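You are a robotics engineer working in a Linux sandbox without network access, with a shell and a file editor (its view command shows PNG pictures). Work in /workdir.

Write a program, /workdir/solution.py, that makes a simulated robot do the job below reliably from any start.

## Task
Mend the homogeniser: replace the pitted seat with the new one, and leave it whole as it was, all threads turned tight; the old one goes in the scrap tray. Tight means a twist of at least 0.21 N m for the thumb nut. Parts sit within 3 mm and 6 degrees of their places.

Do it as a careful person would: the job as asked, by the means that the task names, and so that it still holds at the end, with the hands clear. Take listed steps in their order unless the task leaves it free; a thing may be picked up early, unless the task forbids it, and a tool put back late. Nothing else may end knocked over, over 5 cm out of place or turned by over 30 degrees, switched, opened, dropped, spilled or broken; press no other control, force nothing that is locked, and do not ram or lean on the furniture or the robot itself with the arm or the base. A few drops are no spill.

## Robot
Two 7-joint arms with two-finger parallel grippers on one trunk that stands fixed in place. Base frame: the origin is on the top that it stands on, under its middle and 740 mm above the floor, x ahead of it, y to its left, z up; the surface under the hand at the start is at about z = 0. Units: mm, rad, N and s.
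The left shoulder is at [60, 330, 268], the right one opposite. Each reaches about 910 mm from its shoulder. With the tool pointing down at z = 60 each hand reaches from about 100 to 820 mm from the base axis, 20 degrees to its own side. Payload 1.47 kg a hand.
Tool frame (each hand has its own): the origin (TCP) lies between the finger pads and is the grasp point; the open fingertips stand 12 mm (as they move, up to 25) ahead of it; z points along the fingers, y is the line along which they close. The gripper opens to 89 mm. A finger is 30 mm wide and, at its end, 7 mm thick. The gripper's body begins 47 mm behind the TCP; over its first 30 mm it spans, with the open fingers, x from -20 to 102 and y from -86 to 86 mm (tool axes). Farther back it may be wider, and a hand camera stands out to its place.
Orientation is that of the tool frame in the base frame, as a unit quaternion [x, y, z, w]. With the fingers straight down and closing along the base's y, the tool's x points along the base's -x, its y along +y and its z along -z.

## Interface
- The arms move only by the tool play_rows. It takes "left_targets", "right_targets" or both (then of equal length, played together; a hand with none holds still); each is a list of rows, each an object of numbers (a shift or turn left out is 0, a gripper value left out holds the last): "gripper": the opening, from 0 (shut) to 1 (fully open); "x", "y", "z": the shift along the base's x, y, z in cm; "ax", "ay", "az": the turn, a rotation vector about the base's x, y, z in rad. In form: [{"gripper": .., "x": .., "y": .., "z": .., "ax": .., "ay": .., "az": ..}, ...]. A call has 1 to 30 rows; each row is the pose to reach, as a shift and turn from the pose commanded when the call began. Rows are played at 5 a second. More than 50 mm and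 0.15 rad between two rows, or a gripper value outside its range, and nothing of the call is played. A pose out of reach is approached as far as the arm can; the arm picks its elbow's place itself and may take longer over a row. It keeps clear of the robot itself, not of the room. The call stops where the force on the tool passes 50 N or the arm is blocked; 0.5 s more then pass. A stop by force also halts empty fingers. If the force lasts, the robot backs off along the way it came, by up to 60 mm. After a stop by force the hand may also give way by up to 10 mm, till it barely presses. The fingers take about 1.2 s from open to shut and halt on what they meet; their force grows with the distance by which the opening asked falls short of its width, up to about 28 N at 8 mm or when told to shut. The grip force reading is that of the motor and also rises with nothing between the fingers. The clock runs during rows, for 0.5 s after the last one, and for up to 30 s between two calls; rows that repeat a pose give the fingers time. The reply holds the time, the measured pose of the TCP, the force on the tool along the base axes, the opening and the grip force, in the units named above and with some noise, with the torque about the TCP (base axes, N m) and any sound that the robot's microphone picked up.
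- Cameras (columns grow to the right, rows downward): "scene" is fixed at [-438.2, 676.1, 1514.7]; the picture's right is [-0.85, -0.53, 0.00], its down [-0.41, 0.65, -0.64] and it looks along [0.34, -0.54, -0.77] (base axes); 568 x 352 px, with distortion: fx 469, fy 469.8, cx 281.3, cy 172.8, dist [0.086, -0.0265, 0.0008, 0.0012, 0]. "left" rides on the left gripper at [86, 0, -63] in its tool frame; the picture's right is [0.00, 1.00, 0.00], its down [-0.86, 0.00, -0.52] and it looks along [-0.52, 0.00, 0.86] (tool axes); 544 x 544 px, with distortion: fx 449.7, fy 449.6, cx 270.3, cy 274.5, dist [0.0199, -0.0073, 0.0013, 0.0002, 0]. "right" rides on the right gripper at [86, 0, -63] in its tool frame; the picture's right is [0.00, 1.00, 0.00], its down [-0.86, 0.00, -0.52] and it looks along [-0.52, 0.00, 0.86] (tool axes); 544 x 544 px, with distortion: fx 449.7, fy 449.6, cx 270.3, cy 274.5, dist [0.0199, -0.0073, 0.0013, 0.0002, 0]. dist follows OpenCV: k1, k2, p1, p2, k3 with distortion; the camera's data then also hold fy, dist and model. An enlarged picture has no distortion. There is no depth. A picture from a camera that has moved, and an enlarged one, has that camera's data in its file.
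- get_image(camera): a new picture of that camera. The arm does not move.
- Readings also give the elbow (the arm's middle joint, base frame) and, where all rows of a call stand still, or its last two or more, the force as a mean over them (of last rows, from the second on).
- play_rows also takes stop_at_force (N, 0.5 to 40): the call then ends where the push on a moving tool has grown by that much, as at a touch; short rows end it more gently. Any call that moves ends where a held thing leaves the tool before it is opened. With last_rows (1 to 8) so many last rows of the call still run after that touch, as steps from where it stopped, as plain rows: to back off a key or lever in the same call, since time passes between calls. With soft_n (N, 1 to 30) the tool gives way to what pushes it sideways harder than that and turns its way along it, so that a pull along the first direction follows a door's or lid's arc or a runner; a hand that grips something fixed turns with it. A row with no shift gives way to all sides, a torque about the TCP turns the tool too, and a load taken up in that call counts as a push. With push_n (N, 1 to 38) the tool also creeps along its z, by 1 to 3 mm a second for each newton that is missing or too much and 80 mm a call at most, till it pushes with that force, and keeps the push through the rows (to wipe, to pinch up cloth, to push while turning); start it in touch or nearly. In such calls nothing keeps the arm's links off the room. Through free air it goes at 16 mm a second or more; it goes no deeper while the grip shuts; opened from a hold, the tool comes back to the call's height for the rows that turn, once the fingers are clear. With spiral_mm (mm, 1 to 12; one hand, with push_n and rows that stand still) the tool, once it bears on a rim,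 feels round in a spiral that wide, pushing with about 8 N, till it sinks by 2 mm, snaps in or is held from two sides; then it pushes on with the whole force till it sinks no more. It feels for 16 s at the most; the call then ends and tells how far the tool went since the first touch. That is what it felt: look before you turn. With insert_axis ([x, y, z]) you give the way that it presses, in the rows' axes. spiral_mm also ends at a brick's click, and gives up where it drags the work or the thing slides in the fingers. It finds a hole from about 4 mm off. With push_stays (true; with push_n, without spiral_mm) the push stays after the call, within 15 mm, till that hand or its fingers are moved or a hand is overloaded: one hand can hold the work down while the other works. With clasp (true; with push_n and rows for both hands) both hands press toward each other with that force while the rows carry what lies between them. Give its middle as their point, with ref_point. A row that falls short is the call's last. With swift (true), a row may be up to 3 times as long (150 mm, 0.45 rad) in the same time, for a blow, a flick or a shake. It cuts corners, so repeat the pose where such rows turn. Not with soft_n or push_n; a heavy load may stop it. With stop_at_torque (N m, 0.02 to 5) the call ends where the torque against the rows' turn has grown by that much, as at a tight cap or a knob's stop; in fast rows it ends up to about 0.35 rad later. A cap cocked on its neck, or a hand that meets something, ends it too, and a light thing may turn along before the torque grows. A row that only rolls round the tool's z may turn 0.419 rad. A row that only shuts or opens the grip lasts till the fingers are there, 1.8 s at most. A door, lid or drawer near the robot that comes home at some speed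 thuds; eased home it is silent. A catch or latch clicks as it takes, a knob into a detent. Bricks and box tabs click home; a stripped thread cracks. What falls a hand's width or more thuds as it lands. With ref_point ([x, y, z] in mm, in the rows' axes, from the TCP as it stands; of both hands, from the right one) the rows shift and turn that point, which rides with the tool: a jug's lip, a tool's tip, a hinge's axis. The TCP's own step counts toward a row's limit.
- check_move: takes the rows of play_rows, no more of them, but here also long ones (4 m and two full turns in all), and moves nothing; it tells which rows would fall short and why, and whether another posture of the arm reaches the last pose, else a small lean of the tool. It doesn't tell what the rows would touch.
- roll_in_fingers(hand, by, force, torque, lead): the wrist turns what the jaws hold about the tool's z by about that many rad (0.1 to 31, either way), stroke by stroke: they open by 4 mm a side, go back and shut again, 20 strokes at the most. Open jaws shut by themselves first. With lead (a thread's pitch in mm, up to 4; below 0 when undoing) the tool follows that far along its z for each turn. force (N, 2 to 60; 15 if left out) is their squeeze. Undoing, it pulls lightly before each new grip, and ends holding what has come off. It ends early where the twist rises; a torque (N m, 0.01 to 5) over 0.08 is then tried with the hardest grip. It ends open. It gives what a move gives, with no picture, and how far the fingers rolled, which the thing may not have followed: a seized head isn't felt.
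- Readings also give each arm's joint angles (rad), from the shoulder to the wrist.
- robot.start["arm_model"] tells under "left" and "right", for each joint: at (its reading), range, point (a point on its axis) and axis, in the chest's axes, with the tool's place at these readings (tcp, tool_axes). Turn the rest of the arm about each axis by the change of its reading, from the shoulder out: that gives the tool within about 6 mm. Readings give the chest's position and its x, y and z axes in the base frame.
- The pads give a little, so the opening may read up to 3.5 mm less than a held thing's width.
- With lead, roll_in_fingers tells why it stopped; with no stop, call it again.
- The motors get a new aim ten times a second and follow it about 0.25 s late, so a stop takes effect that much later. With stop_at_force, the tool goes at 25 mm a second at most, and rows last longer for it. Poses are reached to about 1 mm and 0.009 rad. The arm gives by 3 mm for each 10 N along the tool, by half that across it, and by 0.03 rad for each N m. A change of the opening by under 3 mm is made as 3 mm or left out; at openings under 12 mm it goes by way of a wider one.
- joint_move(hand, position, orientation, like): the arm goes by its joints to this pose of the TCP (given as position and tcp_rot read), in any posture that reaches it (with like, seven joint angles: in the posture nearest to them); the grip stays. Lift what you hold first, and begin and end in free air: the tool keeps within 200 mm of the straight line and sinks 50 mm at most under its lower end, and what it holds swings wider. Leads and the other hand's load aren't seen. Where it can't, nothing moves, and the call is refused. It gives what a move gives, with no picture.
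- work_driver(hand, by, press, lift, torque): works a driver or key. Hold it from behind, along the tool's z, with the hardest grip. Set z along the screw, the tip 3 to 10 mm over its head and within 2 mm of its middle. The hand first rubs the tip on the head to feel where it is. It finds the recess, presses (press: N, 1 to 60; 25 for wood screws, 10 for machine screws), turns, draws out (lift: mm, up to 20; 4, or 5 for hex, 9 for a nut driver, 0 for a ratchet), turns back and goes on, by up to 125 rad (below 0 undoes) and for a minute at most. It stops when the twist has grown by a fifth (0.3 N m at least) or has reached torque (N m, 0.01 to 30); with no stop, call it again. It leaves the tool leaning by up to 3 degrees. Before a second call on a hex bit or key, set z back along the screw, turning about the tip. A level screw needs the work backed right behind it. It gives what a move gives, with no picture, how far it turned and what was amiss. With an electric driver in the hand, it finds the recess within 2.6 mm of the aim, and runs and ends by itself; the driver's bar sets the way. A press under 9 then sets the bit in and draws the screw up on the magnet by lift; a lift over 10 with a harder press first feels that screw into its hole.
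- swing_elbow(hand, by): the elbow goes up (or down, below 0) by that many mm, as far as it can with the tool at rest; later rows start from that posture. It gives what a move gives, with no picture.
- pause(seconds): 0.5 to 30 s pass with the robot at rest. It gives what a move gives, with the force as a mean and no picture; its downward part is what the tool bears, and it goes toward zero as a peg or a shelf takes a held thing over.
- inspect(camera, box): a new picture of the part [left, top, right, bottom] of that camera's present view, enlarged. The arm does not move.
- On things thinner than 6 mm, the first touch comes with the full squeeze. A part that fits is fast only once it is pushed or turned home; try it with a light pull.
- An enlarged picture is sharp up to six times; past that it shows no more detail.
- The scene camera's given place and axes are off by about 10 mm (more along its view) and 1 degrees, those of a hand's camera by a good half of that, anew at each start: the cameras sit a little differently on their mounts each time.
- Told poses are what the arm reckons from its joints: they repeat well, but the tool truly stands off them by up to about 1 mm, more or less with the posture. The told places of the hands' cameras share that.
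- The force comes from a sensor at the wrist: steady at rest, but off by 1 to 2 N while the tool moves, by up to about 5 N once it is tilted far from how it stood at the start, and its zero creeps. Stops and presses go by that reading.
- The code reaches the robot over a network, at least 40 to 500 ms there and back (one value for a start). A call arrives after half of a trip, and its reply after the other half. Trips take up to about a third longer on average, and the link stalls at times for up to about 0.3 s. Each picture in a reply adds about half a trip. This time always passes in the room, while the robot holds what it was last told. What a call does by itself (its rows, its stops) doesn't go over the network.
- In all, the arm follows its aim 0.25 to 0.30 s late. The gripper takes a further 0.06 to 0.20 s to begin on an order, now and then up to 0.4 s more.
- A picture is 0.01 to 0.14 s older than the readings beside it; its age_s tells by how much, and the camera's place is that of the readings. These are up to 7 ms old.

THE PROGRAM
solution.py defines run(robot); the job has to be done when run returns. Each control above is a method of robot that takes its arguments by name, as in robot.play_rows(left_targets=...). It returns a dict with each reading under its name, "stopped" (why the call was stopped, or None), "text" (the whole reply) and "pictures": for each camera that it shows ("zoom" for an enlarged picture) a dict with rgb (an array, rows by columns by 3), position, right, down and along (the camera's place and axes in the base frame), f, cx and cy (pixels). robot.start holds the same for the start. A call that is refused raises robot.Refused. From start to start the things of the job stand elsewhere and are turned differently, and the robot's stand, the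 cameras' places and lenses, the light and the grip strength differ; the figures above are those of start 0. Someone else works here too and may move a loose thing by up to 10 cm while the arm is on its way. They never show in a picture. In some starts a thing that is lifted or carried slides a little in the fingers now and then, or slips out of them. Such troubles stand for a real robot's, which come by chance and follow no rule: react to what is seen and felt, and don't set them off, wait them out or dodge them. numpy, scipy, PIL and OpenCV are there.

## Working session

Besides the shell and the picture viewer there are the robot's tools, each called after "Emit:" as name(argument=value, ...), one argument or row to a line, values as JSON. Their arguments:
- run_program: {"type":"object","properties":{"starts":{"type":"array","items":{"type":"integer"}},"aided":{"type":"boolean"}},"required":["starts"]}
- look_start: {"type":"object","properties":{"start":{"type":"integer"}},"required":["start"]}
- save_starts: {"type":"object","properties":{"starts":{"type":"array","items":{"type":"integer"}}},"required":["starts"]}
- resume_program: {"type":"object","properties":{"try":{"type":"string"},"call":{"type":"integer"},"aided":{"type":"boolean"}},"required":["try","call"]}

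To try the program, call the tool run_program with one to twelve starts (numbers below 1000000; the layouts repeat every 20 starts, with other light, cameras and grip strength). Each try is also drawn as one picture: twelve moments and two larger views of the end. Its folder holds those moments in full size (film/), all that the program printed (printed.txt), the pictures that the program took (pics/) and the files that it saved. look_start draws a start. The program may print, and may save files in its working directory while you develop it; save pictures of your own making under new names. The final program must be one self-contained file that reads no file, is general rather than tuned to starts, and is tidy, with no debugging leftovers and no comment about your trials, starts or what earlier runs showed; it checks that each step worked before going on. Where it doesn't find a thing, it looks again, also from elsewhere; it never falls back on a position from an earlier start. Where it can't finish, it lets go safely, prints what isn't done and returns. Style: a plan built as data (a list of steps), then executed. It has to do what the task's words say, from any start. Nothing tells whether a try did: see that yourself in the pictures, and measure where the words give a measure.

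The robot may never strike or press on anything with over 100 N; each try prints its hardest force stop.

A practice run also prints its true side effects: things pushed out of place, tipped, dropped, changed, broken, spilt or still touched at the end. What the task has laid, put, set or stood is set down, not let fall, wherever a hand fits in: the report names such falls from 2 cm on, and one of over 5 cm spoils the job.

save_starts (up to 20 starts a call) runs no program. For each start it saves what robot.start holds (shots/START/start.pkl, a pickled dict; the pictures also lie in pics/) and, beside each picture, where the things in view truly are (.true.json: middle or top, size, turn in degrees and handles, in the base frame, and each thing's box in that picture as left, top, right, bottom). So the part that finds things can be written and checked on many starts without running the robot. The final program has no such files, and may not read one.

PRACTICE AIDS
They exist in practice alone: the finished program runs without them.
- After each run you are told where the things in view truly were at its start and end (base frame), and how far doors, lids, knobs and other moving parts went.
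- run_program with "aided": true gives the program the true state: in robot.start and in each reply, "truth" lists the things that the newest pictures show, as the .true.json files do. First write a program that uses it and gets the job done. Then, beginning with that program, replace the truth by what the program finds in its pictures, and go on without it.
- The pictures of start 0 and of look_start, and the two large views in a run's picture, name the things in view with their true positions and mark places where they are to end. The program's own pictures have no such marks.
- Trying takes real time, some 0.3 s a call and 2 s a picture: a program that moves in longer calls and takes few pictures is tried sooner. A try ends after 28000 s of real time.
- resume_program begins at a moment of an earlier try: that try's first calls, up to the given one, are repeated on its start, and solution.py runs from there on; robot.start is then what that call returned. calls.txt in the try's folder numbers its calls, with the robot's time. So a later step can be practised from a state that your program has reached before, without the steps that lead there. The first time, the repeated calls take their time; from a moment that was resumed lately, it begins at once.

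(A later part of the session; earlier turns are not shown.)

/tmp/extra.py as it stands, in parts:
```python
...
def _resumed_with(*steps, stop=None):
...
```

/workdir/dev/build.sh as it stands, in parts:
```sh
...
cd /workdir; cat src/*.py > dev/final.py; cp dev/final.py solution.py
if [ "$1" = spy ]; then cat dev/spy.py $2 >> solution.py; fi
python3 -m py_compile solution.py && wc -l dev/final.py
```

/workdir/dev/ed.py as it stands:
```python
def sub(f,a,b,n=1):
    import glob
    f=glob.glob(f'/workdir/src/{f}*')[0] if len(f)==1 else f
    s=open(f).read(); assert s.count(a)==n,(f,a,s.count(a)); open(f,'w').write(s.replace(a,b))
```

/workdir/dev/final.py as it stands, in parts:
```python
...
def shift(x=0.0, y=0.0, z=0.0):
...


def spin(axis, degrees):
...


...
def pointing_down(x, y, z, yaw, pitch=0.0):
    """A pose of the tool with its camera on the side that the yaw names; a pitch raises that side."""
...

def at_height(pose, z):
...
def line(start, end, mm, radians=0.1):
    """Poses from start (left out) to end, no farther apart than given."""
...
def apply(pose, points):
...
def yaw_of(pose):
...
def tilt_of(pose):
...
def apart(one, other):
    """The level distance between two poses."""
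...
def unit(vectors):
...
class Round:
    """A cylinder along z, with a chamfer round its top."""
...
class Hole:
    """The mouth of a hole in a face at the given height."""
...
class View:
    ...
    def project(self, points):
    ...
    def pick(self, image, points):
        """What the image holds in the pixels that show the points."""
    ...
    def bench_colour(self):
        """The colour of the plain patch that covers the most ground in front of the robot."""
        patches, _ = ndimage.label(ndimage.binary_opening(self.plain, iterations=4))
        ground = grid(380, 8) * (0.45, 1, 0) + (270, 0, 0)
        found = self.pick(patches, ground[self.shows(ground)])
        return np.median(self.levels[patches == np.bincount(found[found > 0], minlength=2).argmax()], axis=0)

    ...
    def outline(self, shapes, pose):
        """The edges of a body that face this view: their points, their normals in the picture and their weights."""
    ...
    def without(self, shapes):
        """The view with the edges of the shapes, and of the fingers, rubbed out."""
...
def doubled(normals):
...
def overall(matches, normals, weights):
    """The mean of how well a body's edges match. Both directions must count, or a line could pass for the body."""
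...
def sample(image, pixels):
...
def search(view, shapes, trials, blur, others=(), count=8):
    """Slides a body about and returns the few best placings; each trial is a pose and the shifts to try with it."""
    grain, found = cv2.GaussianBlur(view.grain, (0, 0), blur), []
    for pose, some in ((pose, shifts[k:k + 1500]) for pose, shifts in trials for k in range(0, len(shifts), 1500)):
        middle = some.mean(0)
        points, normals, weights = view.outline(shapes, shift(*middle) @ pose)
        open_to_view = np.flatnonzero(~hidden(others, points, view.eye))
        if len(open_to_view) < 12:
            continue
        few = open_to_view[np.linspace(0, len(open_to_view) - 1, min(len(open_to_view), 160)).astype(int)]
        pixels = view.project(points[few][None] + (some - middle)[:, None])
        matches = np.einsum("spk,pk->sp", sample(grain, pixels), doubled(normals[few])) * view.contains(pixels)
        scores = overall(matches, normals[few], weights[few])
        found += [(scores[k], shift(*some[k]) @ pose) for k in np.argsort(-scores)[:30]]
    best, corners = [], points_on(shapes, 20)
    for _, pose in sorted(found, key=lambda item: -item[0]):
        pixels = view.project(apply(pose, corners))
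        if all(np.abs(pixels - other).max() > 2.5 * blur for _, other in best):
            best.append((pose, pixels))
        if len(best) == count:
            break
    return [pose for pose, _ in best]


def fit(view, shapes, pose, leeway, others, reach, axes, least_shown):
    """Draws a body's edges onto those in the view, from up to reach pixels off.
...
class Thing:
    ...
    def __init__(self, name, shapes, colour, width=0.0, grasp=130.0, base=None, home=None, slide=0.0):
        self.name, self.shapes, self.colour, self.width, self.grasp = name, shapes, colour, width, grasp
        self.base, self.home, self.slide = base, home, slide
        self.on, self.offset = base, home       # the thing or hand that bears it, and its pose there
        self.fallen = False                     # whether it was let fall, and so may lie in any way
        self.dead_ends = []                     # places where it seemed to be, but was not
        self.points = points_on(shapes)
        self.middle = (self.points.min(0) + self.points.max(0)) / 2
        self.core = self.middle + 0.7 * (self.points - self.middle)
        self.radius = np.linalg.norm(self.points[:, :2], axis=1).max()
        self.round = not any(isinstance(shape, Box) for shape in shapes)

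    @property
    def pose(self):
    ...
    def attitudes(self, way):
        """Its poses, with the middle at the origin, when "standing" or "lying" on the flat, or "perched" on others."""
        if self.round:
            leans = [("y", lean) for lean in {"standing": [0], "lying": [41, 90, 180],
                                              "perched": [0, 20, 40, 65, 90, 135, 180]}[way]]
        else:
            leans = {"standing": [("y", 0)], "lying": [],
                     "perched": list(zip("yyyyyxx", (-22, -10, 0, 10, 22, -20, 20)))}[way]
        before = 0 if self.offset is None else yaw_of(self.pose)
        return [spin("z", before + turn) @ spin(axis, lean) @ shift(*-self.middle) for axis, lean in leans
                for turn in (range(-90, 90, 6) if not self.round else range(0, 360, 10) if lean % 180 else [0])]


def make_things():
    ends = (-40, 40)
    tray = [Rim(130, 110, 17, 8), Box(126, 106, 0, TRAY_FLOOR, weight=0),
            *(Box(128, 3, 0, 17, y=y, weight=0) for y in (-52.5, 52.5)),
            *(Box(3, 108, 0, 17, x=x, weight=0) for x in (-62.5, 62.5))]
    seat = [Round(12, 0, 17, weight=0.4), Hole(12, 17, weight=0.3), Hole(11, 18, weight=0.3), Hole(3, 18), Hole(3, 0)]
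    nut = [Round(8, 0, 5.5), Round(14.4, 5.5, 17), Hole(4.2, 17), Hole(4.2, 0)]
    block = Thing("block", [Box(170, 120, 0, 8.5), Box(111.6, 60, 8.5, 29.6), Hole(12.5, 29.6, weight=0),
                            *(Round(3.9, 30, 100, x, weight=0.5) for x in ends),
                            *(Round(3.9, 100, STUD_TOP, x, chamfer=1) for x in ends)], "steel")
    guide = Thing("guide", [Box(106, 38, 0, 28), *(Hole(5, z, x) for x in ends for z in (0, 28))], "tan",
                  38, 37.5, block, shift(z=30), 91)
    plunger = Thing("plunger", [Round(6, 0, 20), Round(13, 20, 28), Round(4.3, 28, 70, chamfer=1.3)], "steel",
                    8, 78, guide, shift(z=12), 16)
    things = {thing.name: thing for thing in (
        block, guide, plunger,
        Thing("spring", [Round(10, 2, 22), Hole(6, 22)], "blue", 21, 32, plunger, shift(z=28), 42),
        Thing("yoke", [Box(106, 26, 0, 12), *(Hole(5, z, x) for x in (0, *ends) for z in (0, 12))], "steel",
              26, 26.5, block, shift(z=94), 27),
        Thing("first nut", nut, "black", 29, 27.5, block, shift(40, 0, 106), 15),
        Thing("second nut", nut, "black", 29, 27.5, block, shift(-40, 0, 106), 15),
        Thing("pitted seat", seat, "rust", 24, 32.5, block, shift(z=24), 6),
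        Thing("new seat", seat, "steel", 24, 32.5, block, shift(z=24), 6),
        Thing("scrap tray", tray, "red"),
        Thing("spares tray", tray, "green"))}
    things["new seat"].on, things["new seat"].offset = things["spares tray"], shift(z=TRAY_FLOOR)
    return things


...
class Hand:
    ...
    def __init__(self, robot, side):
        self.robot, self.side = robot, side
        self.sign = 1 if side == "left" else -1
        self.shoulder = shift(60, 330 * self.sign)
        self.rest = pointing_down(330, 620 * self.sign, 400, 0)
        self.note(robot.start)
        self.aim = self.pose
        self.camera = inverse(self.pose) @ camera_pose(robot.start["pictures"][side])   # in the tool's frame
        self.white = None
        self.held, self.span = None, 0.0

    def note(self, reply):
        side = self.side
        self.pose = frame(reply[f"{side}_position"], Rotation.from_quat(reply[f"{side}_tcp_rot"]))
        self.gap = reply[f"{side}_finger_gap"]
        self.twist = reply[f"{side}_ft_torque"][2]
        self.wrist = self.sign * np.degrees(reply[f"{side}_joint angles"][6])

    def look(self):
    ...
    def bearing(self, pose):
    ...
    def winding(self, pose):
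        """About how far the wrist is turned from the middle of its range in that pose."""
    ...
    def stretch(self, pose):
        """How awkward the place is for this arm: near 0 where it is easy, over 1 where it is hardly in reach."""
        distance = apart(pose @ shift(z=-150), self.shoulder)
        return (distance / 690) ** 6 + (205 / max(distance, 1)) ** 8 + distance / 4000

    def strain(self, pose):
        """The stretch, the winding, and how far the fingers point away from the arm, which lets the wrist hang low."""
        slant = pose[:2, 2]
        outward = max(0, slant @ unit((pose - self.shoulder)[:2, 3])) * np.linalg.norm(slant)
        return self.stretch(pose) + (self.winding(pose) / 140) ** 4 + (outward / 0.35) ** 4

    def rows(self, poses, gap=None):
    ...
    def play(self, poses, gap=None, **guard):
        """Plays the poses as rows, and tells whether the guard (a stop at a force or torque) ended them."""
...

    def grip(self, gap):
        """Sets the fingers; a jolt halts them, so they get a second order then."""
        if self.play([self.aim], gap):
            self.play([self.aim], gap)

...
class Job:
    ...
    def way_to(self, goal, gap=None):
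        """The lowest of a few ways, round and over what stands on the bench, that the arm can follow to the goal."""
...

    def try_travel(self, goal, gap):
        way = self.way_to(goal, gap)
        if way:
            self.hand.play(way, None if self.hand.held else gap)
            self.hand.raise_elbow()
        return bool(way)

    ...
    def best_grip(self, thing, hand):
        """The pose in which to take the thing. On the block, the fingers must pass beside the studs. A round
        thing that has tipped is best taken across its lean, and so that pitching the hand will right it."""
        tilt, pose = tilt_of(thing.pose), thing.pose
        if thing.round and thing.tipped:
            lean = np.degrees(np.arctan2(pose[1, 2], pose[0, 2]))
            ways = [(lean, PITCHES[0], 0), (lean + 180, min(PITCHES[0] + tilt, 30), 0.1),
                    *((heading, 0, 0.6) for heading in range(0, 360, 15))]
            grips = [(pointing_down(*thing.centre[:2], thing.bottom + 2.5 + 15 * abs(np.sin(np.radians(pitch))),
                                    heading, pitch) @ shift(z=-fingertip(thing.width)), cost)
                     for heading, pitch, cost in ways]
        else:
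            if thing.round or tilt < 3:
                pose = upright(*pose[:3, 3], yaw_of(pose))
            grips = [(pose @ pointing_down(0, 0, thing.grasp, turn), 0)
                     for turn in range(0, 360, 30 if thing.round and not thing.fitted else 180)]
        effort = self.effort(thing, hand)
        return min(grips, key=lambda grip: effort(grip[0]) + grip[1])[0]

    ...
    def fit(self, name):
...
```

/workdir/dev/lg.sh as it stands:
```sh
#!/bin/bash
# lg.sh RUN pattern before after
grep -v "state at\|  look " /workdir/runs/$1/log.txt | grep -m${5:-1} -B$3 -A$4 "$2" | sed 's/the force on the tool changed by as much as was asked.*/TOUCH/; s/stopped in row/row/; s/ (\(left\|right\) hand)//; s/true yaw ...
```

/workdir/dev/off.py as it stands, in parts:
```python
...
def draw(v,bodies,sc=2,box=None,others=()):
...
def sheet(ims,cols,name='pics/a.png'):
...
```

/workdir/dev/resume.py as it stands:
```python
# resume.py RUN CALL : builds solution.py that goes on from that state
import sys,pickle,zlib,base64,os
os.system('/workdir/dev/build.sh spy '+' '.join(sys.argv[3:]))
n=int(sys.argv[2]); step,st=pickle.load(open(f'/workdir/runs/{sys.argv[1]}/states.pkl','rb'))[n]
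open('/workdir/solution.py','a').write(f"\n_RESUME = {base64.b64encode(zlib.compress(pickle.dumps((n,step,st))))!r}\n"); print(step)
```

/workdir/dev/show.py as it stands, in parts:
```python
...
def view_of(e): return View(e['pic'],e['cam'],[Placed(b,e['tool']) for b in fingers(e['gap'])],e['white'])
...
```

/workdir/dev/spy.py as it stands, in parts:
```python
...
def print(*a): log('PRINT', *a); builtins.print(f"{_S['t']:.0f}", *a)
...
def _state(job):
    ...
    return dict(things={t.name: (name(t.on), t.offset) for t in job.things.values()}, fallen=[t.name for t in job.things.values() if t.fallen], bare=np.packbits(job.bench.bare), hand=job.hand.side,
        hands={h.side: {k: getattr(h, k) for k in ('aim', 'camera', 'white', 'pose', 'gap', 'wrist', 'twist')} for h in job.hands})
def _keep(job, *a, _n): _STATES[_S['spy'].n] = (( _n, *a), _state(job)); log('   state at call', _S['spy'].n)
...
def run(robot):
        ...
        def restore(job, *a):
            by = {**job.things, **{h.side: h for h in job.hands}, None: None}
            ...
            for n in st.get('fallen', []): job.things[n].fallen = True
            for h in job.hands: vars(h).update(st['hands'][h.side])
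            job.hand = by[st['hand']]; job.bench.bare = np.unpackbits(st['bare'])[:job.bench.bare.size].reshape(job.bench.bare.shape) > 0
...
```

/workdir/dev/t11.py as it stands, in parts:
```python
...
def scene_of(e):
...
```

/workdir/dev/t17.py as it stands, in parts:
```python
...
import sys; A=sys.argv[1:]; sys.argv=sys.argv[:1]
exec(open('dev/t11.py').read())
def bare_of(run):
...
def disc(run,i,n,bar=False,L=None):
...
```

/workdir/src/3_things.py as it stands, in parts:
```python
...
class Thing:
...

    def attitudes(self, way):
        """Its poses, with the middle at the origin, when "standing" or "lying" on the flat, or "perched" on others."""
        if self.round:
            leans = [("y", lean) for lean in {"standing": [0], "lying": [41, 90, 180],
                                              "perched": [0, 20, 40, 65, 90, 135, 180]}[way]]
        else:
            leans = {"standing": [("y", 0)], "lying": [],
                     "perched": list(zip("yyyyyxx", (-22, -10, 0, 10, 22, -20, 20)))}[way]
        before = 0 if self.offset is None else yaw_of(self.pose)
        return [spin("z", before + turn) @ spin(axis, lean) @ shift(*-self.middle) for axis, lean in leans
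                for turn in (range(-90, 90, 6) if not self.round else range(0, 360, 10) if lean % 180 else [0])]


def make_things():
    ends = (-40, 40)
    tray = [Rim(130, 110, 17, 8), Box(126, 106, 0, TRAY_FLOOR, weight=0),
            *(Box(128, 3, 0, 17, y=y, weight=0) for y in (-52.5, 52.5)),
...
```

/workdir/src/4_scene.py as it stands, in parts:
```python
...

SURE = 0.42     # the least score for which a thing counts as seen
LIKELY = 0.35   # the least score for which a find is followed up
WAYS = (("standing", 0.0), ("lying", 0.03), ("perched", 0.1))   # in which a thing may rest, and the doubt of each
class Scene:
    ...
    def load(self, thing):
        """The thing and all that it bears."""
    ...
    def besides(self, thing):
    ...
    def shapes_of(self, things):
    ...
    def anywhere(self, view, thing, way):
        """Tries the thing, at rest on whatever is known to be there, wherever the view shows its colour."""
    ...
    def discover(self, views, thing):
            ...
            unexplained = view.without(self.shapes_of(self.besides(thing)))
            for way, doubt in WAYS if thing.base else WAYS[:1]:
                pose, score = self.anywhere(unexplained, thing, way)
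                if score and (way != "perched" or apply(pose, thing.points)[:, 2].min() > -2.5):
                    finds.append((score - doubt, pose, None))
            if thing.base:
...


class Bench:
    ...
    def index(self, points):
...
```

```bash
cd /workdir; grep -n "look\|see\|TIPPED\|END\|PRINT\|STEP" runs/023_start39/log.txt | cut -c1-140 | awk 'NR>8' | head -70; W=220 dev/lg.sh 023_start39 "has no way" 22 3
```

```text
34: 535.1   look 3
35: 535.1     see new seat 0.31 (329.6,-27.3,0.0 y-68.2 t0.0) err [-2.4 -2.3 -3. ] true yaw -71.0 tilt 90 
36: 535.1     see new seat 0.62 (340.1,-21.2,12.0 y-156.1 t90.0) err [-0.4  1.   0. ] true yaw -71.0 tilt 90 
37: 535.1     see new seat 0.49 (196.7,70.4,41.6 y51.8 t88.3) err [-129.8  102.5   29.9] true yaw -71.0 tilt 90 
38: 535.1     see new seat 0.14 (157.0,72.5,26.3 y53.5 t0.0) err [-175.    97.5   23.3] true yaw -71.0 tilt 90 
41: 554.9   look 4
42: 554.9 END -161.45179498899395
45: 564.8   look 5
46: 564.8 END 18.548205011006047
48: 571.1   look 6
49: 571.1     see first nut 0.92 (239.8,-18.7,-0.0 y66.5 t0.0) err [-0.2  1.3 -0.5] true yaw -68.0 tilt 0 
56: 582.4   look 7
57: 582.4     see first nut 0.91 (339.8,-99.5,29.7 y-60.0 t1.1) err [-0.2  1.6  0.2] true yaw -75.0 tilt 1 HELD
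63: 590.2   look 8
64: 590.2     see first nut 0.91 (340.5,-100.2,-0.0 y-60.0 t0.0) err [-0.5  0.8 -0.5] true yaw -75.0 tilt 0 
76: 617.8 TIPPED first nut
79: 626.4   look 9
80: 626.4     see second nut 0.90 (279.7,41.3,-0.0 y55.7 t0.0) err [-0.3  1.3 -0.5] true yaw 81.0 tilt 0 
87: 638.3   look 10
88: 638.3     see second nut 0.87 (259.6,0.5,30.4 y-60.3 t0.7) err [-0.4  1.6 -0.1] true yaw 115.0 tilt 0 HELD
94: 646.0   look 11
95: 646.0     see second nut 0.91 (260.4,-0.1,-0.0 y-60.0 t0.0) err [-0.6  0.9 -0.5] true yaw 115.0 tilt 0 
107: 673.9 TIPPED second nut
109: 679.8   look 12
110: 679.8     see second nut 0.34 (250.7,-3.1,-0.0 y-51.7 t0.0) err [-1.3  2.9 -5.5] true yaw 132.0 tilt 90 
111: 679.8     see second nut 0.42 (247.3,1.7,5.3 y-28.9 t41.0) err [ 0.2  5.  -2.3] true yaw 132.0 tilt 90 
112: 679.8     see second nut 0.24 (203.7,62.8,13.6 y-51.7 t37.8) err [-44.9  64.8   6.4] true yaw 132.0 tilt 90 
113: 679.8     see second nut 0.00   
121: 705.9   look 13
122: 705.9     see second nut 0.40 (260.4,4.3,54.7 y89.2 t97.8) err [ 0.4  9.8 11.6] true yaw 90.0 tilt 90 HELD
127: 712.3 TIPPED second nut
129: 714.4   look 14
130: 714.4     see second nut 0.34 (260.2,6.8,-0.0 y-90.0 t0.0) err [ 0.2  2.8 -5.5] true yaw 90.0 tilt 90 
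131: 714.4     see second nut 0.64 (251.7,4.8,14.4 y50.6 t90.0) err [0.2 0.8 0.4] true yaw 90.0 tilt 90 
132: 714.4     see second nut 0.22 (172.2,25.7,13.6 y-60.5 t41.6) err [-84.8  16.9   6. ] true yaw 90.0 tilt 90 
133: 714.4     see second nut 0.00   
135: 729.9   look 15
136: 729.9 END -0.07339040300344817
139: 738.8   look 16
140: 738.8 END 179.92660959699654
142: 738.8 STEP fit new seat cpu 40
145: 751.4   look 17
146: 751.4     see new seat 0.26 (330.0,-24.5,-0.0 y-156.1 t0.0) err [-2.   0.5 -3. ] true yaw -71.0 tilt 90 
147: 751.4     see new seat 0.68 (339.7,-21.5,12.0 y-172.0 t90.0) err [-0.9  0.8  0. ] true yaw -71.0 tilt 90 
148: 751.4     see new seat 0.42 (343.9,-90.2,37.5 y74.1 t130.0) err [  9.2 -71.6  19.7] true yaw -71.0 tilt 90 
149: 751.4     see new seat 0.30 (157.5,71.6,30.4 y53.5 t0.0) err [-174.5   96.6   27.4] true yaw -71.0 tilt 90 
158: 781.3   look 18
159: 781.3     see new seat 0.83 (339.6,1.1,37.0 y-89.9 t40.2) err [-0.4  1.9 -0.1] true yaw -105.0 tilt 140 HELD
165: 789.8   look 19
166: 789.8     see new seat 0.73 (340.5,-2.5,-0.0 y-90.0 t0.0) err [-0.5  1.5 -0. ] true yaw -99.0 tilt 180 
167: 789.8     see new seat 0.80 (340.5,-2.7,18.0 y90.0 t180.0) err [-0.5  1.3 -0. ] true yaw -99.0 tilt 180 
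168: 789.8     see new seat 0.33 (241.9,100.9,29.0 y111.0 t134.3) err [-94.  101.   13.7] true yaw -99.0 tilt 180 
169: 789.8     see new seat 0.00   
178: 824.1   look 20
179: 824.1     see new seat 0.87 (340.0,0.3,46.5 y-150.4 t124.1) err [ 0.4  0.  -2.5] true yaw -37.0 tilt 125 HELD
186: 837.4   look 21
187: 837.4     see new seat 0.33 (334.5,-8.0,-0.0 y-150.0 t0.0) err [-1.5 -6.  -3. ] true yaw -61.0 tilt 90 
188: 837.4     see new seat 0.57 (343.1,1.6,12.0 y-162.6 t90.0) err [-0.1 -1.7  0. ] true yaw -61.0 tilt 90 
189: 837.4     see new seat 0.40 (347.6,-103.6,29.0 y-8.5 t100.7) err [   2.9 -100.2   15.3] true yaw -61.0 tilt 90 
190: 837.4     see new seat 0.03 (157.0,72.6,23.4 y53.5 t0.0) err [-179.    74.6   20.4] true yaw -61.0 tilt 90 
206: 837.4 PRINT fit new seat: the left hand has no way to [329.  -9. 130.]
207: 837.4 STEP free_hand cpu 79
211: 855.4 STEP fit new seat cpu 79
229: 863.1   look 22
230: 863.1     see new seat 0.32 (327.2,4.7,0.0 y-162.6 t0.0) err [-8.8  6.7 -3. ] true yaw -61.0 tilt 90 
231: 863.1     see new seat 0.68 (332.6,-5.6,12.0 y119.2 t90.0) err [-8.   4.1  0. ] true yaw -61.0 tilt 90 
232: 863.1     see new seat 0.32 (341.3,-101.3,21.1 y-141.2 t31.7) err [   1.  -101.2   16.8] true yaw -61.0 tilt 90 
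233: 863.1     see new seat 0.13 (157.1,71.8,29.1 y53.5 t0.0) err [-178.9   73.8   26.1] true yaw -61.0 tilt 90 
249: 863.1 PRINT fit new seat: the left hand has no way to [330. 620. 400.]
250: 863.1 STEP free_hand cpu 89
 830.3 #454 l play4 [334.4,-2.5,66.4] h30 F[1.1,2.4,1.5] Tz-0.19 g41.5 J[78,50,3,102,122,-69,-28] 
 836.2 #456 l play25 [346.5,4.2,129.5] h-60 F[-0.2,-0.5,0.0] Tz0.0 g41.5 J[10,40,58,99,143,-63,-160] 
 837.4 #457 l swin0 [347.0,4.4,129.8] h-60 F[-0.1,-0.4,0.3] Tz0.0 g41.5 J[19,33,42,97,155,-59,-170] ['left: row 1']
 837.4 see new seat 0.33 (334.5,-8.0,-0.0 y-150.0 t0.0) err [-1.5 -6. -3. ] ty -61.0 tilt 90 
 837.4 see new seat 0.57 (343.1,1.6,12.0 y-162.6 t90.0) err [-0.1 -1.7 0. ] ty -61.0 tilt 90 
 837.4 see new seat 0.40 (347.6,-103.6,29.0 y-8.5 t100.7) err [ 2.9 -100.2 15.3] ty -61.0 tilt 90 
 837.4 see new seat 0.03 (157.0,72.6,23.4 y53.5 t0.0) err [-179. 74.6 20.4] ty -61.0 tilt 90 
 837.4 CHECK left hand would fall short: row 9, 10, 11, 12, 13, 14, 15, 16, 17, 18, 19, 20, 21, 22 (row 9: joint 6, 7 at its end (1 is at the shoulder); short by 1.0 mm and 0.087 rad; another posture of the arm re
 837.4 CHECK left hand would fall short: row 12, 13, 14, 15, 16, 17, 18, 19, 20, 21, 22 (row 12: joint 6, 7 at its end (1 is at the shoulder); short by 2.0 mm and 0.105 rad; another posture of the arm reaches the 
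 837.4 CHECK left hand would fall short: row 14, 15, 16, 17, 18, 19, 20, 21, 22 (row 14: joint 6, 7 at its end (1 is at the shoulder); short by 2.0 mm and 0.105 rad; another posture of the arm reaches the last pos
 837.4 CHECK left hand would fall short: row 15, 16, 17, 18, 19, 20, 21, 22 (row 15: joint 6, 7 at its end (1 is at the shoulder); short by 7.0 mm and 0.087 rad; another posture of the arm reaches the last pose)
 837.4 CHECK left hand would fall short: row 11, 12, 13, 14, 15, 16, 17, 18, 19, 20, 21, 22 (row 11: joint 6, 7 at its end (1 is at the shoulder); short by 2.0 mm and 0.087 rad; another posture of the arm reaches 
 837.4 CHECK left hand would fall short: row 16, 17, 18, 19, 20, 21, 22 (row 16: joint 6, 7 at its end (1 is at the shoulder); short by 7.0 mm and 0.105 rad; another posture of the arm reaches the last pose)
 837.4 CHECK left hand would fall short: row 17, 18, 19, 20, 21, 22 (row 17: joint 6, 7 at its end (1 is at the shoulder); short by 17.0 mm and 0.07 rad; another posture of the arm reaches the last pose)
 837.4 CHECK left hand would fall short: row 13, 14, 15, 16, 17, 18, 19, 20, 21, 22 (row 13: joint 6, 7 at its end (1 is at the shoulder); short by 2.0 mm and 0.07 rad; another posture of the arm reaches the last 
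 837.4 CHECK left hand would fall short: row 17, 18, 19, 20, 21, 22 (row 17: joint 6, 7 at its end (1 is at the shoulder); short by 11.0 mm and 0.07 rad; another posture of the arm reaches the last pose)
 837.4 CHECK left hand would fall short: row 8, 9, 10, 11, 12, 13, 14, 15, 16, 17, 18, 19, 20, 21, 22, 23, 24, 25, 26, 27 (row 8: joint 6, 7 at its end (1 is at the shoulder); short by 4.0 mm and 0.052 rad; anothe
 837.4 CHECK left hand would fall short: row 8, 9, 10, 11, 12, 13, 14, 15, 16, 17, 18, 19, 20, 21, 22, 23, 24, 25, 26, 27, 28, 29 (row 8: joint 6, 7 at its end (1 is at the shoulder); short by 4.0 mm and 0.035 rad
 837.4 CHECK left hand would fall short: row 4, 5, 6, 7, 8, 9, 10, 11, 12, 13, 14, 15 (row 4: joint 6, 7 at its end (1 is at the shoulder); short by 16.0 mm and 0.035 rad; another posture of the arm reaches the la
 837.4 CHECK left hand would fall short: row 4, 5, 6, 7, 8, 9, 10, 11, 12, 13, 14, 15, 16 (row 4: joint 6, 7 at its end (1 is at the shoulder); short by 20.0 mm and 0.122 rad; another posture of the arm reaches th
 837.4 CHECK left hand would fall short: row 4, 5, 6, 7, 8, 9, 10, 11, 12, 13, 14, 15, 16 (row 4: joint 6, 7 at its end (1 is at the shoulder); short by 34.0 mm and 0.105 rad; another posture of the arm reaches th
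 837.4 CHECK left hand would fall short: row 3, 4, 5, 6, 7, 8, 9, 10, 11, 12, 13, 14, 15, 16 (row 3: joint 6, 7 at its end (1 is at the shoulder); short by 7.0 mm and 0.0 rad; another posture of the arm reaches th
 837.4 PRINT fit new seat: the left hand has no way to [329. -9. 130.]
 837.4 STEP free_hand cpu 79
 853.8 #474 l play1 [346.8,4.4,129.6] h-60 F[-0.2,-0.4,0.3] Tz0.0 g53.7 J[19,33,42,97,155,-59,-170] 
 855.4 #475 l play5 [346.4,3.9,189.8] h-60 F[0.0,-0.5,-0.3] Tz0.0 g53.7 J[12,33,54,93,152,-69,-168] 
```

```bash
cd /workdir; cat > /tmp/d3.py <<'EOF'
import sys; sys.argv=sys.argv[:1]
exec(open('dev/t11.py').read())
L=load('023_start39'); ims=[]
for i,n in ((2,'new seat'),(4,'new seat'),(5,'new seat'),(19,'new seat'),(12,'second nut'),(13,'second nut'),(15,'second nut'),(16,'second nut')):
    e=L[i]; v=view_of(e); T=make_things(); p=e['belief'][n][1]; c=np.clip(v.project(apply(p,T[n].middle)),60,484).astype(int)
    im=draw(v,[],3,(c[0]-60,c[1]-60,c[0]+60,c[1]+60)).copy(); cv2.putText(im,str(i),(4,14),0,.5,(255,255,0)); ims.append(im)
sheet(ims,4)
EOF
python3 /tmp/d3.py; sed -n '150,185p' runs/023_start39/log.txt | cut -c1-170; python3 - <<'EOF'
import pickle
s=pickle.load(open('/workdir/shots/0/start.pkl','rb'))
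import numpy as np
m=s['arm_model']['left']
print({k:v for k,v in m.items() if k!='joints'} if isinstance(m,dict) else m)
EOF
```

```text
 765.4   #421 l play12 [319.4,-27.4,129.7] h17 F[0.1,1.4,1.0] Tz-0.1 g48.3 J[27,3,39,135,-45,48,115]  
 766.3   #422 l swin0 [319.7,-27.3,129.9] h17 F[0.3,1.3,0.9] Tz-0.09 g48.3 J[27,3,39,135,-44,48,115]  ['left hand out of reach, approached as far as the arm can: row 1']
 767.5   #423 l play3 [319.1,-27.9,61.6] h17 F[0.4,1.7,0.5] Tz-0.11 g48.3 J[29,15,36,135,-59,46,129]  
 769.8   #424 l play8 [320.1,-28.0,30.3] h17 F[0.5,1.4,0.6] Tz-0.09 g48.3 J[31,20,33,134,-66,45,134]  
 771.4   #425 l play1 [320.0,-27.8,30.3] h17 F[0.5,1.3,0.9] Tz-0.08 g23.5 J[31,20,33,134,-66,45,134]  
 773.2   #426 l play6 [319.9,-27.6,60.2] h17 F[0.9,1.6,0.3] Tz-0.1 g23.5 J[30,15,35,135,-60,45,129]  
 780.0   #429 l play28 [340.8,-0.9,64.6] h-90 F[0.1,-1.2,-0.3] Tz0.0 g23.5 J[9,29,50,118,-35,67,-10]  
 781.3   #430 l swin0 [340.1,-0.7,65.3] h-90 F[0.3,-0.9,0.2] Tz0.01 g23.5 J[29,21,27,119,-23,61,-19]  ['left hand out of reach, approached as far as the arm can: row 1']
 781.3   look 18
 781.3     see new seat 0.83 (339.6,1.1,37.0 y-89.9 t40.2) err [-0.4  1.9 -0.1] true yaw -105.0 tilt 140 HELD
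 783.5   #432 l play3 [340.2,-0.6,47.3] h-90 F[0.5,-1.8,0.2] Tz0.03 g23.5 J[30,24,27,119,-25,59,-17]  
 785.0   #433 l play5 [340.5,-0.3,35.3] h-90 F[-0.4,-0.9,1.6] Tz-0.01 g23.5 J[30,25,26,120,-26,58,-17] stopped in row 5 (left hand): the force on the tool changed by as m
 786.3   #434 l play1 [340.5,-0.3,35.2] h-90 F[-0.1,-1.4,0.6] Tz-0.01 g41.5 J[30,25,26,120,-26,58,-17]  
 787.7   #435 l play4 [340.0,0.2,75.1] h-90 F[0.2,-1.1,0.5] Tz0.01 g41.5 J[29,20,28,119,-23,62,-20]  
 789.8   #437 l play6 [340.4,5.8,129.7] h-90 F[-0.3,-0.4,0.2] Tz0.01 g41.5 J[20,0,29,134,0,46,-41]  
 789.8   look 19
 789.8     see new seat 0.73 (340.5,-2.5,-0.0 y-90.0 t0.0) err [-0.5  1.5 -0. ] true yaw -99.0 tilt 180 
 789.8     see new seat 0.80 (340.5,-2.7,18.0 y90.0 t180.0) err [-0.5  1.3 -0. ] true yaw -99.0 tilt 180 
 789.8     see new seat 0.33 (241.9,100.9,29.0 y111.0 t134.3) err [-94.  101.   13.7] true yaw -99.0 tilt 180 
 789.8     see new seat 0.00   
 806.1   #440 l play16 [340.5,-2.7,130.0] h-45 F[-0.2,-0.4,-0.2] Tz0.0 g47.6 J[20,2,30,133,-1,46,6]  
 807.5   #441 l play4 [340.4,-2.6,51.2] h-45 F[-0.1,-0.6,-0.2] Tz0.0 g47.6 J[22,13,27,136,-11,33,12]  
 809.6   #442 l play7 [340.5,-2.2,26.1] h-45 F[-0.6,-0.1,-0.3] Tz0.01 g47.6 J[23,17,25,136,-14,29,15]  
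 811.0   #443 l play1 [340.4,-2.1,25.9] h-45 F[0.0,-0.1,0.2] Tz0.0 g23.5 J[23,17,25,136,-14,29,15]  
 813.1   #444 l play7 [340.7,-2.3,57.1] h-45 F[0.1,-0.3,-0.3] Tz0.0 g23.5 J[22,12,28,136,-10,34,12]  
 821.3   #447 l play30 [335.3,-2.5,53.1] h5 F[0.4,2.7,0.4] Tz-0.29 g23.5 J[100,37,-20,126,114,-38,-30]  
 823.0   #448 l play5 [333.9,-2.8,53.6] h30 F[0.8,2.2,0.7] Tz-0.2 g23.5 J[90,53,-13,99,133,-62,-35]  
 824.1   #449 l swin0 [333.9,-2.8,53.7] h30 F[1.0,2.0,1.1] Tz-0.16 g23.5 J[79,52,2,101,123,-68,-28]  ['left hand out of reach, approached as far as the arm can: row 1']
 824.1   look 20
 824.1     see new seat 0.87 (340.0,0.3,46.5 y-150.4 t124.1) err [ 0.4  0.  -2.5] true yaw -37.0 tilt 125 HELD
 826.1   #451 l play3 [334.4,-3.4,35.2] h30 F[1.1,2.3,1.3] Tz-0.19 g23.5 J[79,54,2,100,122,-67,-26]  
 827.6   #452 l play5 [334.5,-2.8,26.8] h30 F[0.7,1.9,2.2] Tz-0.14 g23.5 J[79,56,2,99,122,-67,-25] stopped in row 4 (left hand): the force on the tool changed by as much 
 828.8   #453 l play1 [334.5,-2.8,26.8] h30 F[0.9,1.9,1.8] Tz-0.15 g41.5 J[79,56,2,99,122,-67,-25]  
 830.3   #454 l play4 [334.4,-2.5,66.4] h30 F[1.1,2.4,1.5] Tz-0.19 g41.5 J[78,50,3,102,122,-69,-28]  
 836.2   #456 l play25 [346.5,4.2,129.5] h-60 F[-0.2,-0.5,0.0] Tz0.0 g41.5 J[10,40,58,99,143,-63,-160]  
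 837.4   #457 l swin0 [347.0,4.4,129.8] h-60 F[-0.1,-0.4,0.3] Tz0.0 g41.5 J[19,33,42,97,155,-59,-170]  ['left hand out of reach, approached as far as the arm can: row 1']
{'at': [0.53617, 0.2138, 0.22096, 1.59663, -0.04765, 1.33588, -2.37749], 'range': [[-3.05433, 3.05433], [-2.02458, 2.05949], [-3.05433, 3.05433], [-0.05236, 3.15905], [-3.05433, 3.05433], [-1.65806, 3.10669], [-3.05433, 3.05433]], 'point': [[60.0, 330.0, 0.0], [60.0, 330.0, 0.0], [113.4, 298.2, 286.4], [150.6, 262.8, 275.5], [406.8, 22.7, 271.3], [406.8, 22.7, 271.3], [461.8, -29.9, 174.3]], 'axis': [[0.0, 0.0, -1.0], [0.5109, 0.8597, 0.0], [-0.1824, 0.1084, -0.9772], [0.6825, 0.7294, -0.0465], [-0.7028, 0.6725, 0.2321], [0.6913, 0.7225, -0.0001], [-0.0004, 0.0006, 1.0]], 'slides': [False, False, False, False, False, False, False], 'tcp': [461.9, -30.0, 24.5], 'tool_axes': [[-1.0, -0.0007, -0.0004], [-0.0007, 1.0, -0.0006], [0.0004, -0.0006, -1.0]]}
```

View /workdir/pics/a.png

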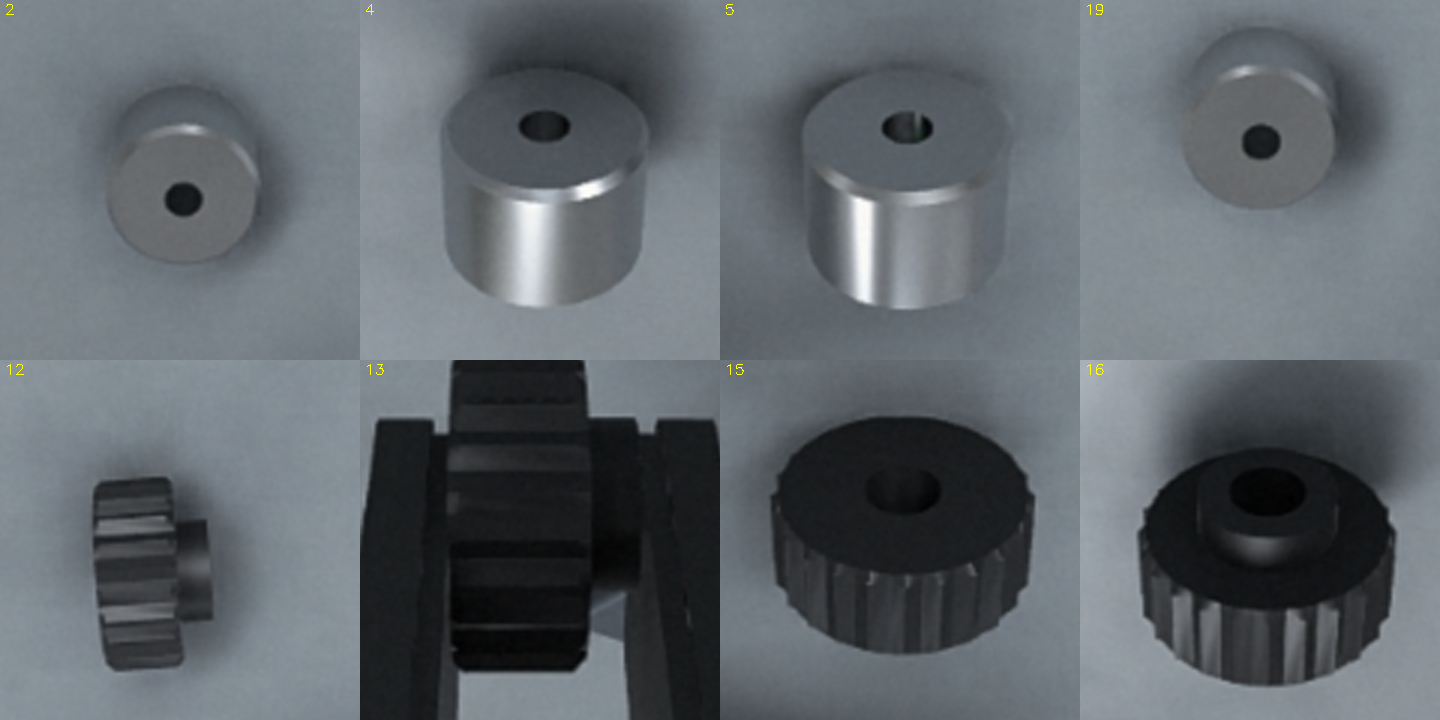

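```bash
cd /workdir; cat > /tmp/d.py <<'EOF'
import sys; sys.argv=sys.argv[:1]
exec(open('dev/t17.py').read())
e=load('023_start39')[12]; S=scene_of(e); S.bench.bare=bare_of('023_start39'); v=view_of(e); th=S.things['second nut']
print([t for t in e['truth']['thumb nut']])
_s=search
def search(view,shapes,trials,blur,others=(),count=8):
    R=[]
    for pose,sh in trials:
        r=_s(view,shapes,[(pose,sh)],blur,others,1)
        if r: 
            g=cv2.GaussianBlur(view.grain,(0,0),blur); P,N,W=view.outline(shapes,r[0]); m=(sample(g,view.project(P)[None])[0]*doubled(N)).sum(1)
            p,s=fit(view,shapes,r[0],(8,8,0,0,0,10),others,2+2*blur,np.eye(4),0.6)
            R.append((round(overall(m,N,W),3),round(tilt_of(pose)),np.round(pose[:2,2],2),np.round(apply(r[0],th.middle),1),np.round(apply(p,th.middle),1),np.round(p[:2,2],2),round(s,2)))
    for r in sorted(R,key=lambda r:-r[0])[:14]: print(*r)
    print(*max(R,key=lambda r:r[-1]))
    return _s(view,shapes,trials,blur,others,count)
S.anywhere(v.without(S.shapes_of(S.besides(th))),th,'lying')
EOF
python3 /tmp/d.py; python3 dev/t18.py "023_start39:12:second nut"
```

```text
[{'name': 'thumb nut', 'centre': [331.0, -108.0, 14.0], 'size': [30.0, 30.0, 17.0], 'yaw': -73.0, 'tilt': 90, 'foot_top_z': [-6.0, 33.0]}, {'name': 'thumb nut', 'centre': [252.0, -6.0, 14.0], 'size': [30.0, 30.0, 17.0], 'yaw': 132.0, 'tilt': 90, 'foot_top_z': [-6.0, 33.0]}]
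0.123 90 [0.67 0.75] [249.9  -4.6  14.4] [251.3  -5.2  14.4] [0.74 0.68] 0.61
0.101 90 [0.79 0.62] [251.6  -6.3  14.4] [251.3  -5.2  14.4] [0.74 0.68] 0.61
0.099 41 [ 0.56 -0.34] [251.6  -1.2  11.7] [252.2  -1.   11.7] [ 0.57 -0.32] 0.42
0.096 90 [-0.79 -0.62] [255.1  -1.2  14.4] [255.5  -1.9  14.4] [-0.74 -0.67] 0.51
0.092 41 [ 0.61 -0.24] [251.6  -1.2  11.7] [252.1  -1.1  11.7] [ 0.58 -0.3 ] 0.42
0.09 41 [ 0.49 -0.44] [251.6   0.5  11.7] [253.3   0.4  11.7] [ 0.43 -0.5 ] 0.34
0.088 41 [ 0.41 -0.52] [253.3   0.5  11.7] [253.4   0.5  11.7] [ 0.41 -0.51] 0.34
0.087 41 [ 0.21 -0.62] [253.3   2.2  11.7] [254.    2.8  11.7] [ 0.22 -0.62] 0.23
0.087 90 [ 0.85 -0.53] [244.8  -2.9  14.4] [244.8  -3.6  14.4] [ 0.83 -0.56] 0.27
0.086 90 [-0.85  0.53] [249.9  -6.3  14.4] [250.5  -5.9  14.4] [-0.89  0.46] 0.37
0.083 41 [-0.56  0.34] [246.5  -4.6  11.7] [246.2  -5.   11.7] [-0.56  0.34] 0.27
0.083 90 [ 0.62 -0.79] [253.3   0.5  14.4] [253.3   1.3  14.4] [ 0.67 -0.74] 0.31
0.079 90 [-0.93  0.37] [251.6  -4.6  14.4] [251.9  -5.4  14.4] [-0.93  0.36] 0.33
0.076 41 [-0.61  0.24] [246.5  -4.6  11.7] [246.4  -4.9  11.7] [-0.57  0.32] 0.28
0.101 90 [0.79 0.62] [251.6  -6.3  14.4] [251.3  -5.2  14.4] [0.74 0.68] 0.61
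{'name': 'thumb nut', 'centre': [331.0, -108.0, 14.0], 'size': [30.0, 30.0, 17.0], 'yaw': -73.0, 'tilt': 90, 'foot_top_z': [-6.0, 33.0]}Traceback (most recent call last):
  File "/workdir/dev/t18.py", line 13, in <module>
    p,s,turn=best; print(a,round(s,2),turn,np.round(apply(p,th.middle)-t['centre'],1),np.round(p[:3,2],2))
    ^^^^^^^^
TypeError: cannot unpack non-iterable NoneType object
```

```bash
cd /workdir; python3 - <<'EOF'
exec(open('dev/ed.py').read())
sub('2','''    for pose, some in ((pose, shifts[k:k + 1500]) for pose, shifts in trials for k in range(0, len(shifts), 1500)):
''','''    for pose, some in ((pose, some) for pose, shifts in trials for some in patches(shifts, view.eye[2] / 4)):
''')
sub('2','''def search(view''','''def patches(shifts, size):
    """The shifts in groups, within which a body looks much the same."""
    keys = np.rint(shifts[:, :2] / size) @ (1000, 1)
    return [shifts[keys == key] for key in np.unique(keys)]


def search(view''')
sub('2','''        patches, _ = ndimage.label(ndimage.binary_opening(self.plain, iterations=4))''','''        areas, _ = ndimage.label(ndimage.binary_opening(self.plain, iterations=4))''')
sub('2','''self.pick(patches, ground''','''self.pick(areas, ground''')
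sub('2','''self.levels[patches ==''','''self.levels[areas ==''')
sub('2','the plain patch that','the plain area that')
# the seat is the same at both ends
sub('3','''    seat = [Round(12, 0, 17, weight=0.4), Hole(12, 17, weight=0.3), Hole(11, 18, weight=0.3), Hole(3, 18), Hole(3, 0)]
''','''    seat = [Round(12, 1, 17, weight=0.4), Hole(12, 17, weight=0.3), Hole(11, 18, weight=0.3), Hole(3, 18), Hole(3, 0)]
''') if 0 else None
sub('3','''        self.round = not any(isinstance(shape, Box) for shape in shapes)
''','''        self.round = not any(isinstance(shape, Box) for shape in shapes)
        self.reversible = "seat" in name        # whether its ends are alike
''')
sub('3','''            leans = [("y", lean) for lean in {"standing": [0], "lying": [41, 90, 180],
                                              "perched": [0, 20, 40, 65, 90, 135, 180]}[way]]
''','''            leans = {"standing": [0], "lying": [90] if self.reversible else [41, 90, 180],
                     "perched": [0, 20, 40, 65, 90] + ([] if self.reversible else [135, 180])}[way]
            leans = [("y", lean) for lean in leans]
''')
sub('5','''        distance = apart(pose @ shift(z=-150), self.shoulder)
        return (distance / 690) ** 6 + (205 / max(distance, 1)) ** 8 + distance / 4000

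    def strain(self, pose):
        """The stretch, the winding, and how far the fingers point away from the arm, which lets the wrist hang low."""
        slant = pose[:2, 2]
        outward = max(0, slant @ unit((pose - self.shoulder)[:2, 3])) * np.linalg.norm(slant)
        return self.stretch(pose) + (self.winding(pose) / 140) ** 4 + (outward / 0.35) ** 4
''','''        distance, slant = apart(pose @ shift(z=-150), self.shoulder), pose[:2, 2]
        outward = max(0, slant @ unit((pose - self.shoulder)[:2, 3])) * np.linalg.norm(slant)
        return (distance / 690) ** 6 + (205 / max(distance, 1)) ** 8 + distance / 4000 + (outward / 0.35) ** 4

    def strain(self, pose):
        return self.stretch(pose) + (self.winding(pose) / 140) ** 4
''')
sub('5','''        """How awkward the place is for this arm: near 0 where it is easy, over 1 where it is hardly in reach."""''','''        """How awkward the pose is for this arm: near 0 where it is easy, over 1 where it is hardly in reach,
        or where the fingers point so far outward that the wrist hangs low."""''')
EOF
python3 dev/t17.py "023_start39:12:second nut" "022_start39:14:first nut" "022_start39:3:new seat" "023_start39:19:new seat" "023_start39:21:new seat" "019_start20:29:pitted seat"; grep -n "SURVEY\|, 0, 25)" src/6_job.py
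```

```text
start39:12:second nut 34s 0.37 t0 e6 | 0.63 t90 e1 | 0.21 t39 e79 | -  true 90
start39:14:first nut 27s 0.39 t0 e6 | 0.63 t90 e1 | 0.21 t42 e90 | -  true 90
start39:3:new seat 26s 0.33 t0 e6 | 0.62 t90 e1 | 0.42 t85 e167 | 0.21 t0 e201  true 90
start39:19:new seat 20s 0.73 t0 e2 | 0.51 t90 e3 | 0.25 t46 e136 | -  true 180
start39:21:new seat 27s 0.33 t0 e7 | 0.57 t90 e2 | 0.31 t12 e102 | 0.03 t0 e195  true 90
start20:29:pitted seat 4s - | - | 0.65 t36 e3 | 0.31 t0 e5  true 35
10:SURVEY = ((300, 130, 420), (330, 470, 420))
145:                    *((ahead, side * aside, z) for ahead, aside, z in SURVEY for side in (1, -1))]
146:        more = self.views_from(pointing_down(max(x, 190), y, z, 0, 25) for x, y, z in stations)
332:            views += self.views_from(pointing_down(ahead, aside * hand.sign, z, 0, 25) for ahead, aside, z in SURVEY)
```

```bash
cd /workdir; python3 - <<'EOF'
exec(open('dev/ed.py').read())
sub('5','''        self.wrist = self.sign * np.degrees(reply[f"{side}_joint angles"][6])
''','''        self.bend, self.wrist = np.degrees(reply[f"{side}_joint angles"][5:]) * (1, self.sign)
''')
sub('5','''        self.note(robot.start)
''','''        self.posture = [*robot.start[f"{side}_joint angles"][:6], 0.0]
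        self.note(robot.start)
''')
sub('5','''    def grip(self, gap):''','''    def unflip(self):
        """A wrist that has bent the wrong way is lifted clear and brought back to its usual posture."""
        if self.bend < 0:
            ways = (line(self.aim, at_height(self.aim, z), 25) for z in range(420, 180, -40))
            self.play(next(filter(self.can_play, ways), []))
            goal = pointing_down(*self.aim[:2, 3], 420, self.bearing(self.aim))
            self.note(self.robot.joint_move(hand=self.side, position=goal[:3, 3].tolist(), like=self.posture,
                                            orientation=Rotation.from_matrix(goal[:3, :3]).as_quat().tolist()))
            self.aim = self.pose

    def grip(self, gap):''')
sub('6','''    def try_travel(self, goal, gap):
        way = self.way_to(goal, gap)
''','''    def try_travel(self, goal, gap):
        way = self.way_to(goal, gap)
        if not way and self.hand.bend < 0:
            self.hand.unflip()
            way = self.way_to(goal, gap)
''')
sub('5','''        if self.bend < 0:
            ways = (line(self.aim, at_height(self.aim, z), 25) for z in range(420, 180, -40))
            self.play(next(filter(self.can_play, ways), []))
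            goal = pointing_down(*self.aim[:2, 3], 420, self.bearing(self.aim))
            self.note(self.robot.joint_move(hand=self.side, position=goal[:3, 3].tolist(), like=self.posture,
                                            orientation=Rotation.from_matrix(goal[:3, :3]).as_quat().tolist()))
            self.aim = self.pose
''','''        ways = (line(self.aim, at_height(self.aim, z), 25) for z in range(420, 180, -40))
        self.play(next(filter(self.can_play, ways), []))
        goal = pointing_down(*self.aim[:2, 3], 420, self.bearing(self.aim))
        self.note(self.robot.joint_move(hand=self.side, position=goal[:3, 3].tolist(), like=self.posture,
                                        orientation=Rotation.from_matrix(goal[:3, :3]).as_quat().tolist()))
        self.aim = self.pose
''')
sub('5',"A wrist that has bent the wrong way is lifted clear and brought back to its usual posture.","Lifts a wrist that has bent the wrong way clear of things, and brings it back to its usual posture.")
sub('6','''                    *((heading, 0, 0.6) for heading in range(0, 360, 15))]
''','''                    *((heading, 0, 0.6) for heading in range(0, 360, 15))]
''')
sub('dev/spy.py',"'wrist', 'twist')","'wrist', 'twist', 'bend', 'posture')")
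sub('dev/spy.py',"for h in job.hands: vars(h).update(st['hands'][h.side])","for h in job.hands: vars(h).update(dict(bend=50, posture=[0.536, 0.213, 0.222, 1.597, -0.047, 1.335, 0] if h.sign > 0 else [-1.058, -0.51, 0.48, 2.098, 0.23, 1.508, 0]), **st['hands'][h.side]) if 'bend' not in st['hands'][h.side] else vars(h).update(st['hands'][h.side])")
EOF
cat > /tmp/p.py <<'EOF'
import sys; sys.argv=sys.argv[:1]
exec(open('dev/t17.py').read())
import cProfile,pstats
cProfile.run("disc('023_start39',12,'second nut')",'/tmp/prof'); pstats.Stats('/tmp/prof').sort_stats('cumtime').print_stats(16)
EOF
python3 /tmp/p.py | tail -22 | cut -c1-130
```

```text
   Ordered by: cumulative time
   List reduced from 360 to 16 due to restriction <16>

   ncalls  tottime  percall  cumtime  percall filename:lineno(function)
        1    0.000    0.000   41.166   41.166 {built-in method builtins.exec}
        1    0.000    0.000   41.166   41.166 <string>:1(<module>)
        1    0.001    0.001   41.166   41.166 <string>:6(disc)
        1    0.001    0.001   41.083   41.083 <string>:678(discover)
        3    0.463    0.154   40.857   13.619 <string>:640(anywhere)
        4    0.000    0.000   38.238    9.559 <string>:10(rec)
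        4    0.060    0.015   38.237    9.559 <string>:607(recognise)
        4    1.764    0.441   37.021    9.255 <string>:382(search)
    15701    0.295    0.000   19.114    0.001 <string>:229(hidden)
   389740    0.556    0.000   16.941    0.000 <string>:225(hides)
     7706    0.542    0.000   11.026    0.001 <string>:320(outline)
   108280    4.138    0.000    7.486    0.000 <string>:179(hides)
   659200    6.870    0.000    6.870    0.000 {method 'reduce' of 'numpy.ufunc' objects}
   111136    1.180    0.000    6.221    0.000 <string>:155(hides)
    15482    0.465    0.000    4.522    0.000 <string>:167(edges)
    24933    3.398    0.000    4.153    0.000 <string>:282(project)
```

```bash
cd /workdir; python3 - <<'EOF'
exec(open('dev/ed.py').read())
s=open('src/3_things.py').read()
a=s.index('    def attitudes('); b=s.index('def make_things')
s=s[:a]+'''    def attitudes(self, way):
        """Its poses, with the middle at the origin, when "standing" or "lying" on the flat, or "perched" on others."""
        if not self.round:
            leans = {"standing": [("y", 0)], "lying": [], "perched": zip("yyyyyxx", (-22, -10, 0, 10, 22, -20, 20))}
            turns = range(-90, 90, 6)
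        else:
            angles = {"standing": [0], "lying": [90] if self.reversible else [41, 90, 180],
                      "perched": [0, 20, 40, 65, 90] + ([] if self.reversible else [135, 180])}
            leans = {way: [("y", angle) for angle in angles[way]]}
            turns = range(0, 360, 20 if way == "perched" else 10)
        before = 0 if self.offset is None else yaw_of(self.pose)
        return [spin("z", before + turn) @ spin(axis, lean) @ shift(*-self.middle) for axis, lean in leans[way]
                for turn in (turns if lean % 180 or not self.round else [0])]


'''+s[b:]
open('src/3_things.py','w').write(s)
sub('4','''            for way, doubt in WAYS if thing.base else WAYS[:1]:
''','''            for way, doubt in WAYS if thing.base else WAYS[:1]:
                if thing.base and any(score > PLAIN for score, _, _ in finds):
                    break
''')
sub('4','''SURE = 0.42 ''','''PLAIN = 0.58    # the score from which no other ways of resting are tried
SURE = 0.42 ''')
EOF
cat > /tmp/x.py <<'EOF'
_resumed_with(("tip","new seat"),("tip","first nut"),("tip","second nut","flip"),stop=9)
EOF
cat dev/tip.py /tmp/x.py > /tmp/extra.py; python3 dev/resume.py 019_start39 274 /tmp/extra.py
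```

```text
1449 dev/final.py
('fit', 'new seat')
```

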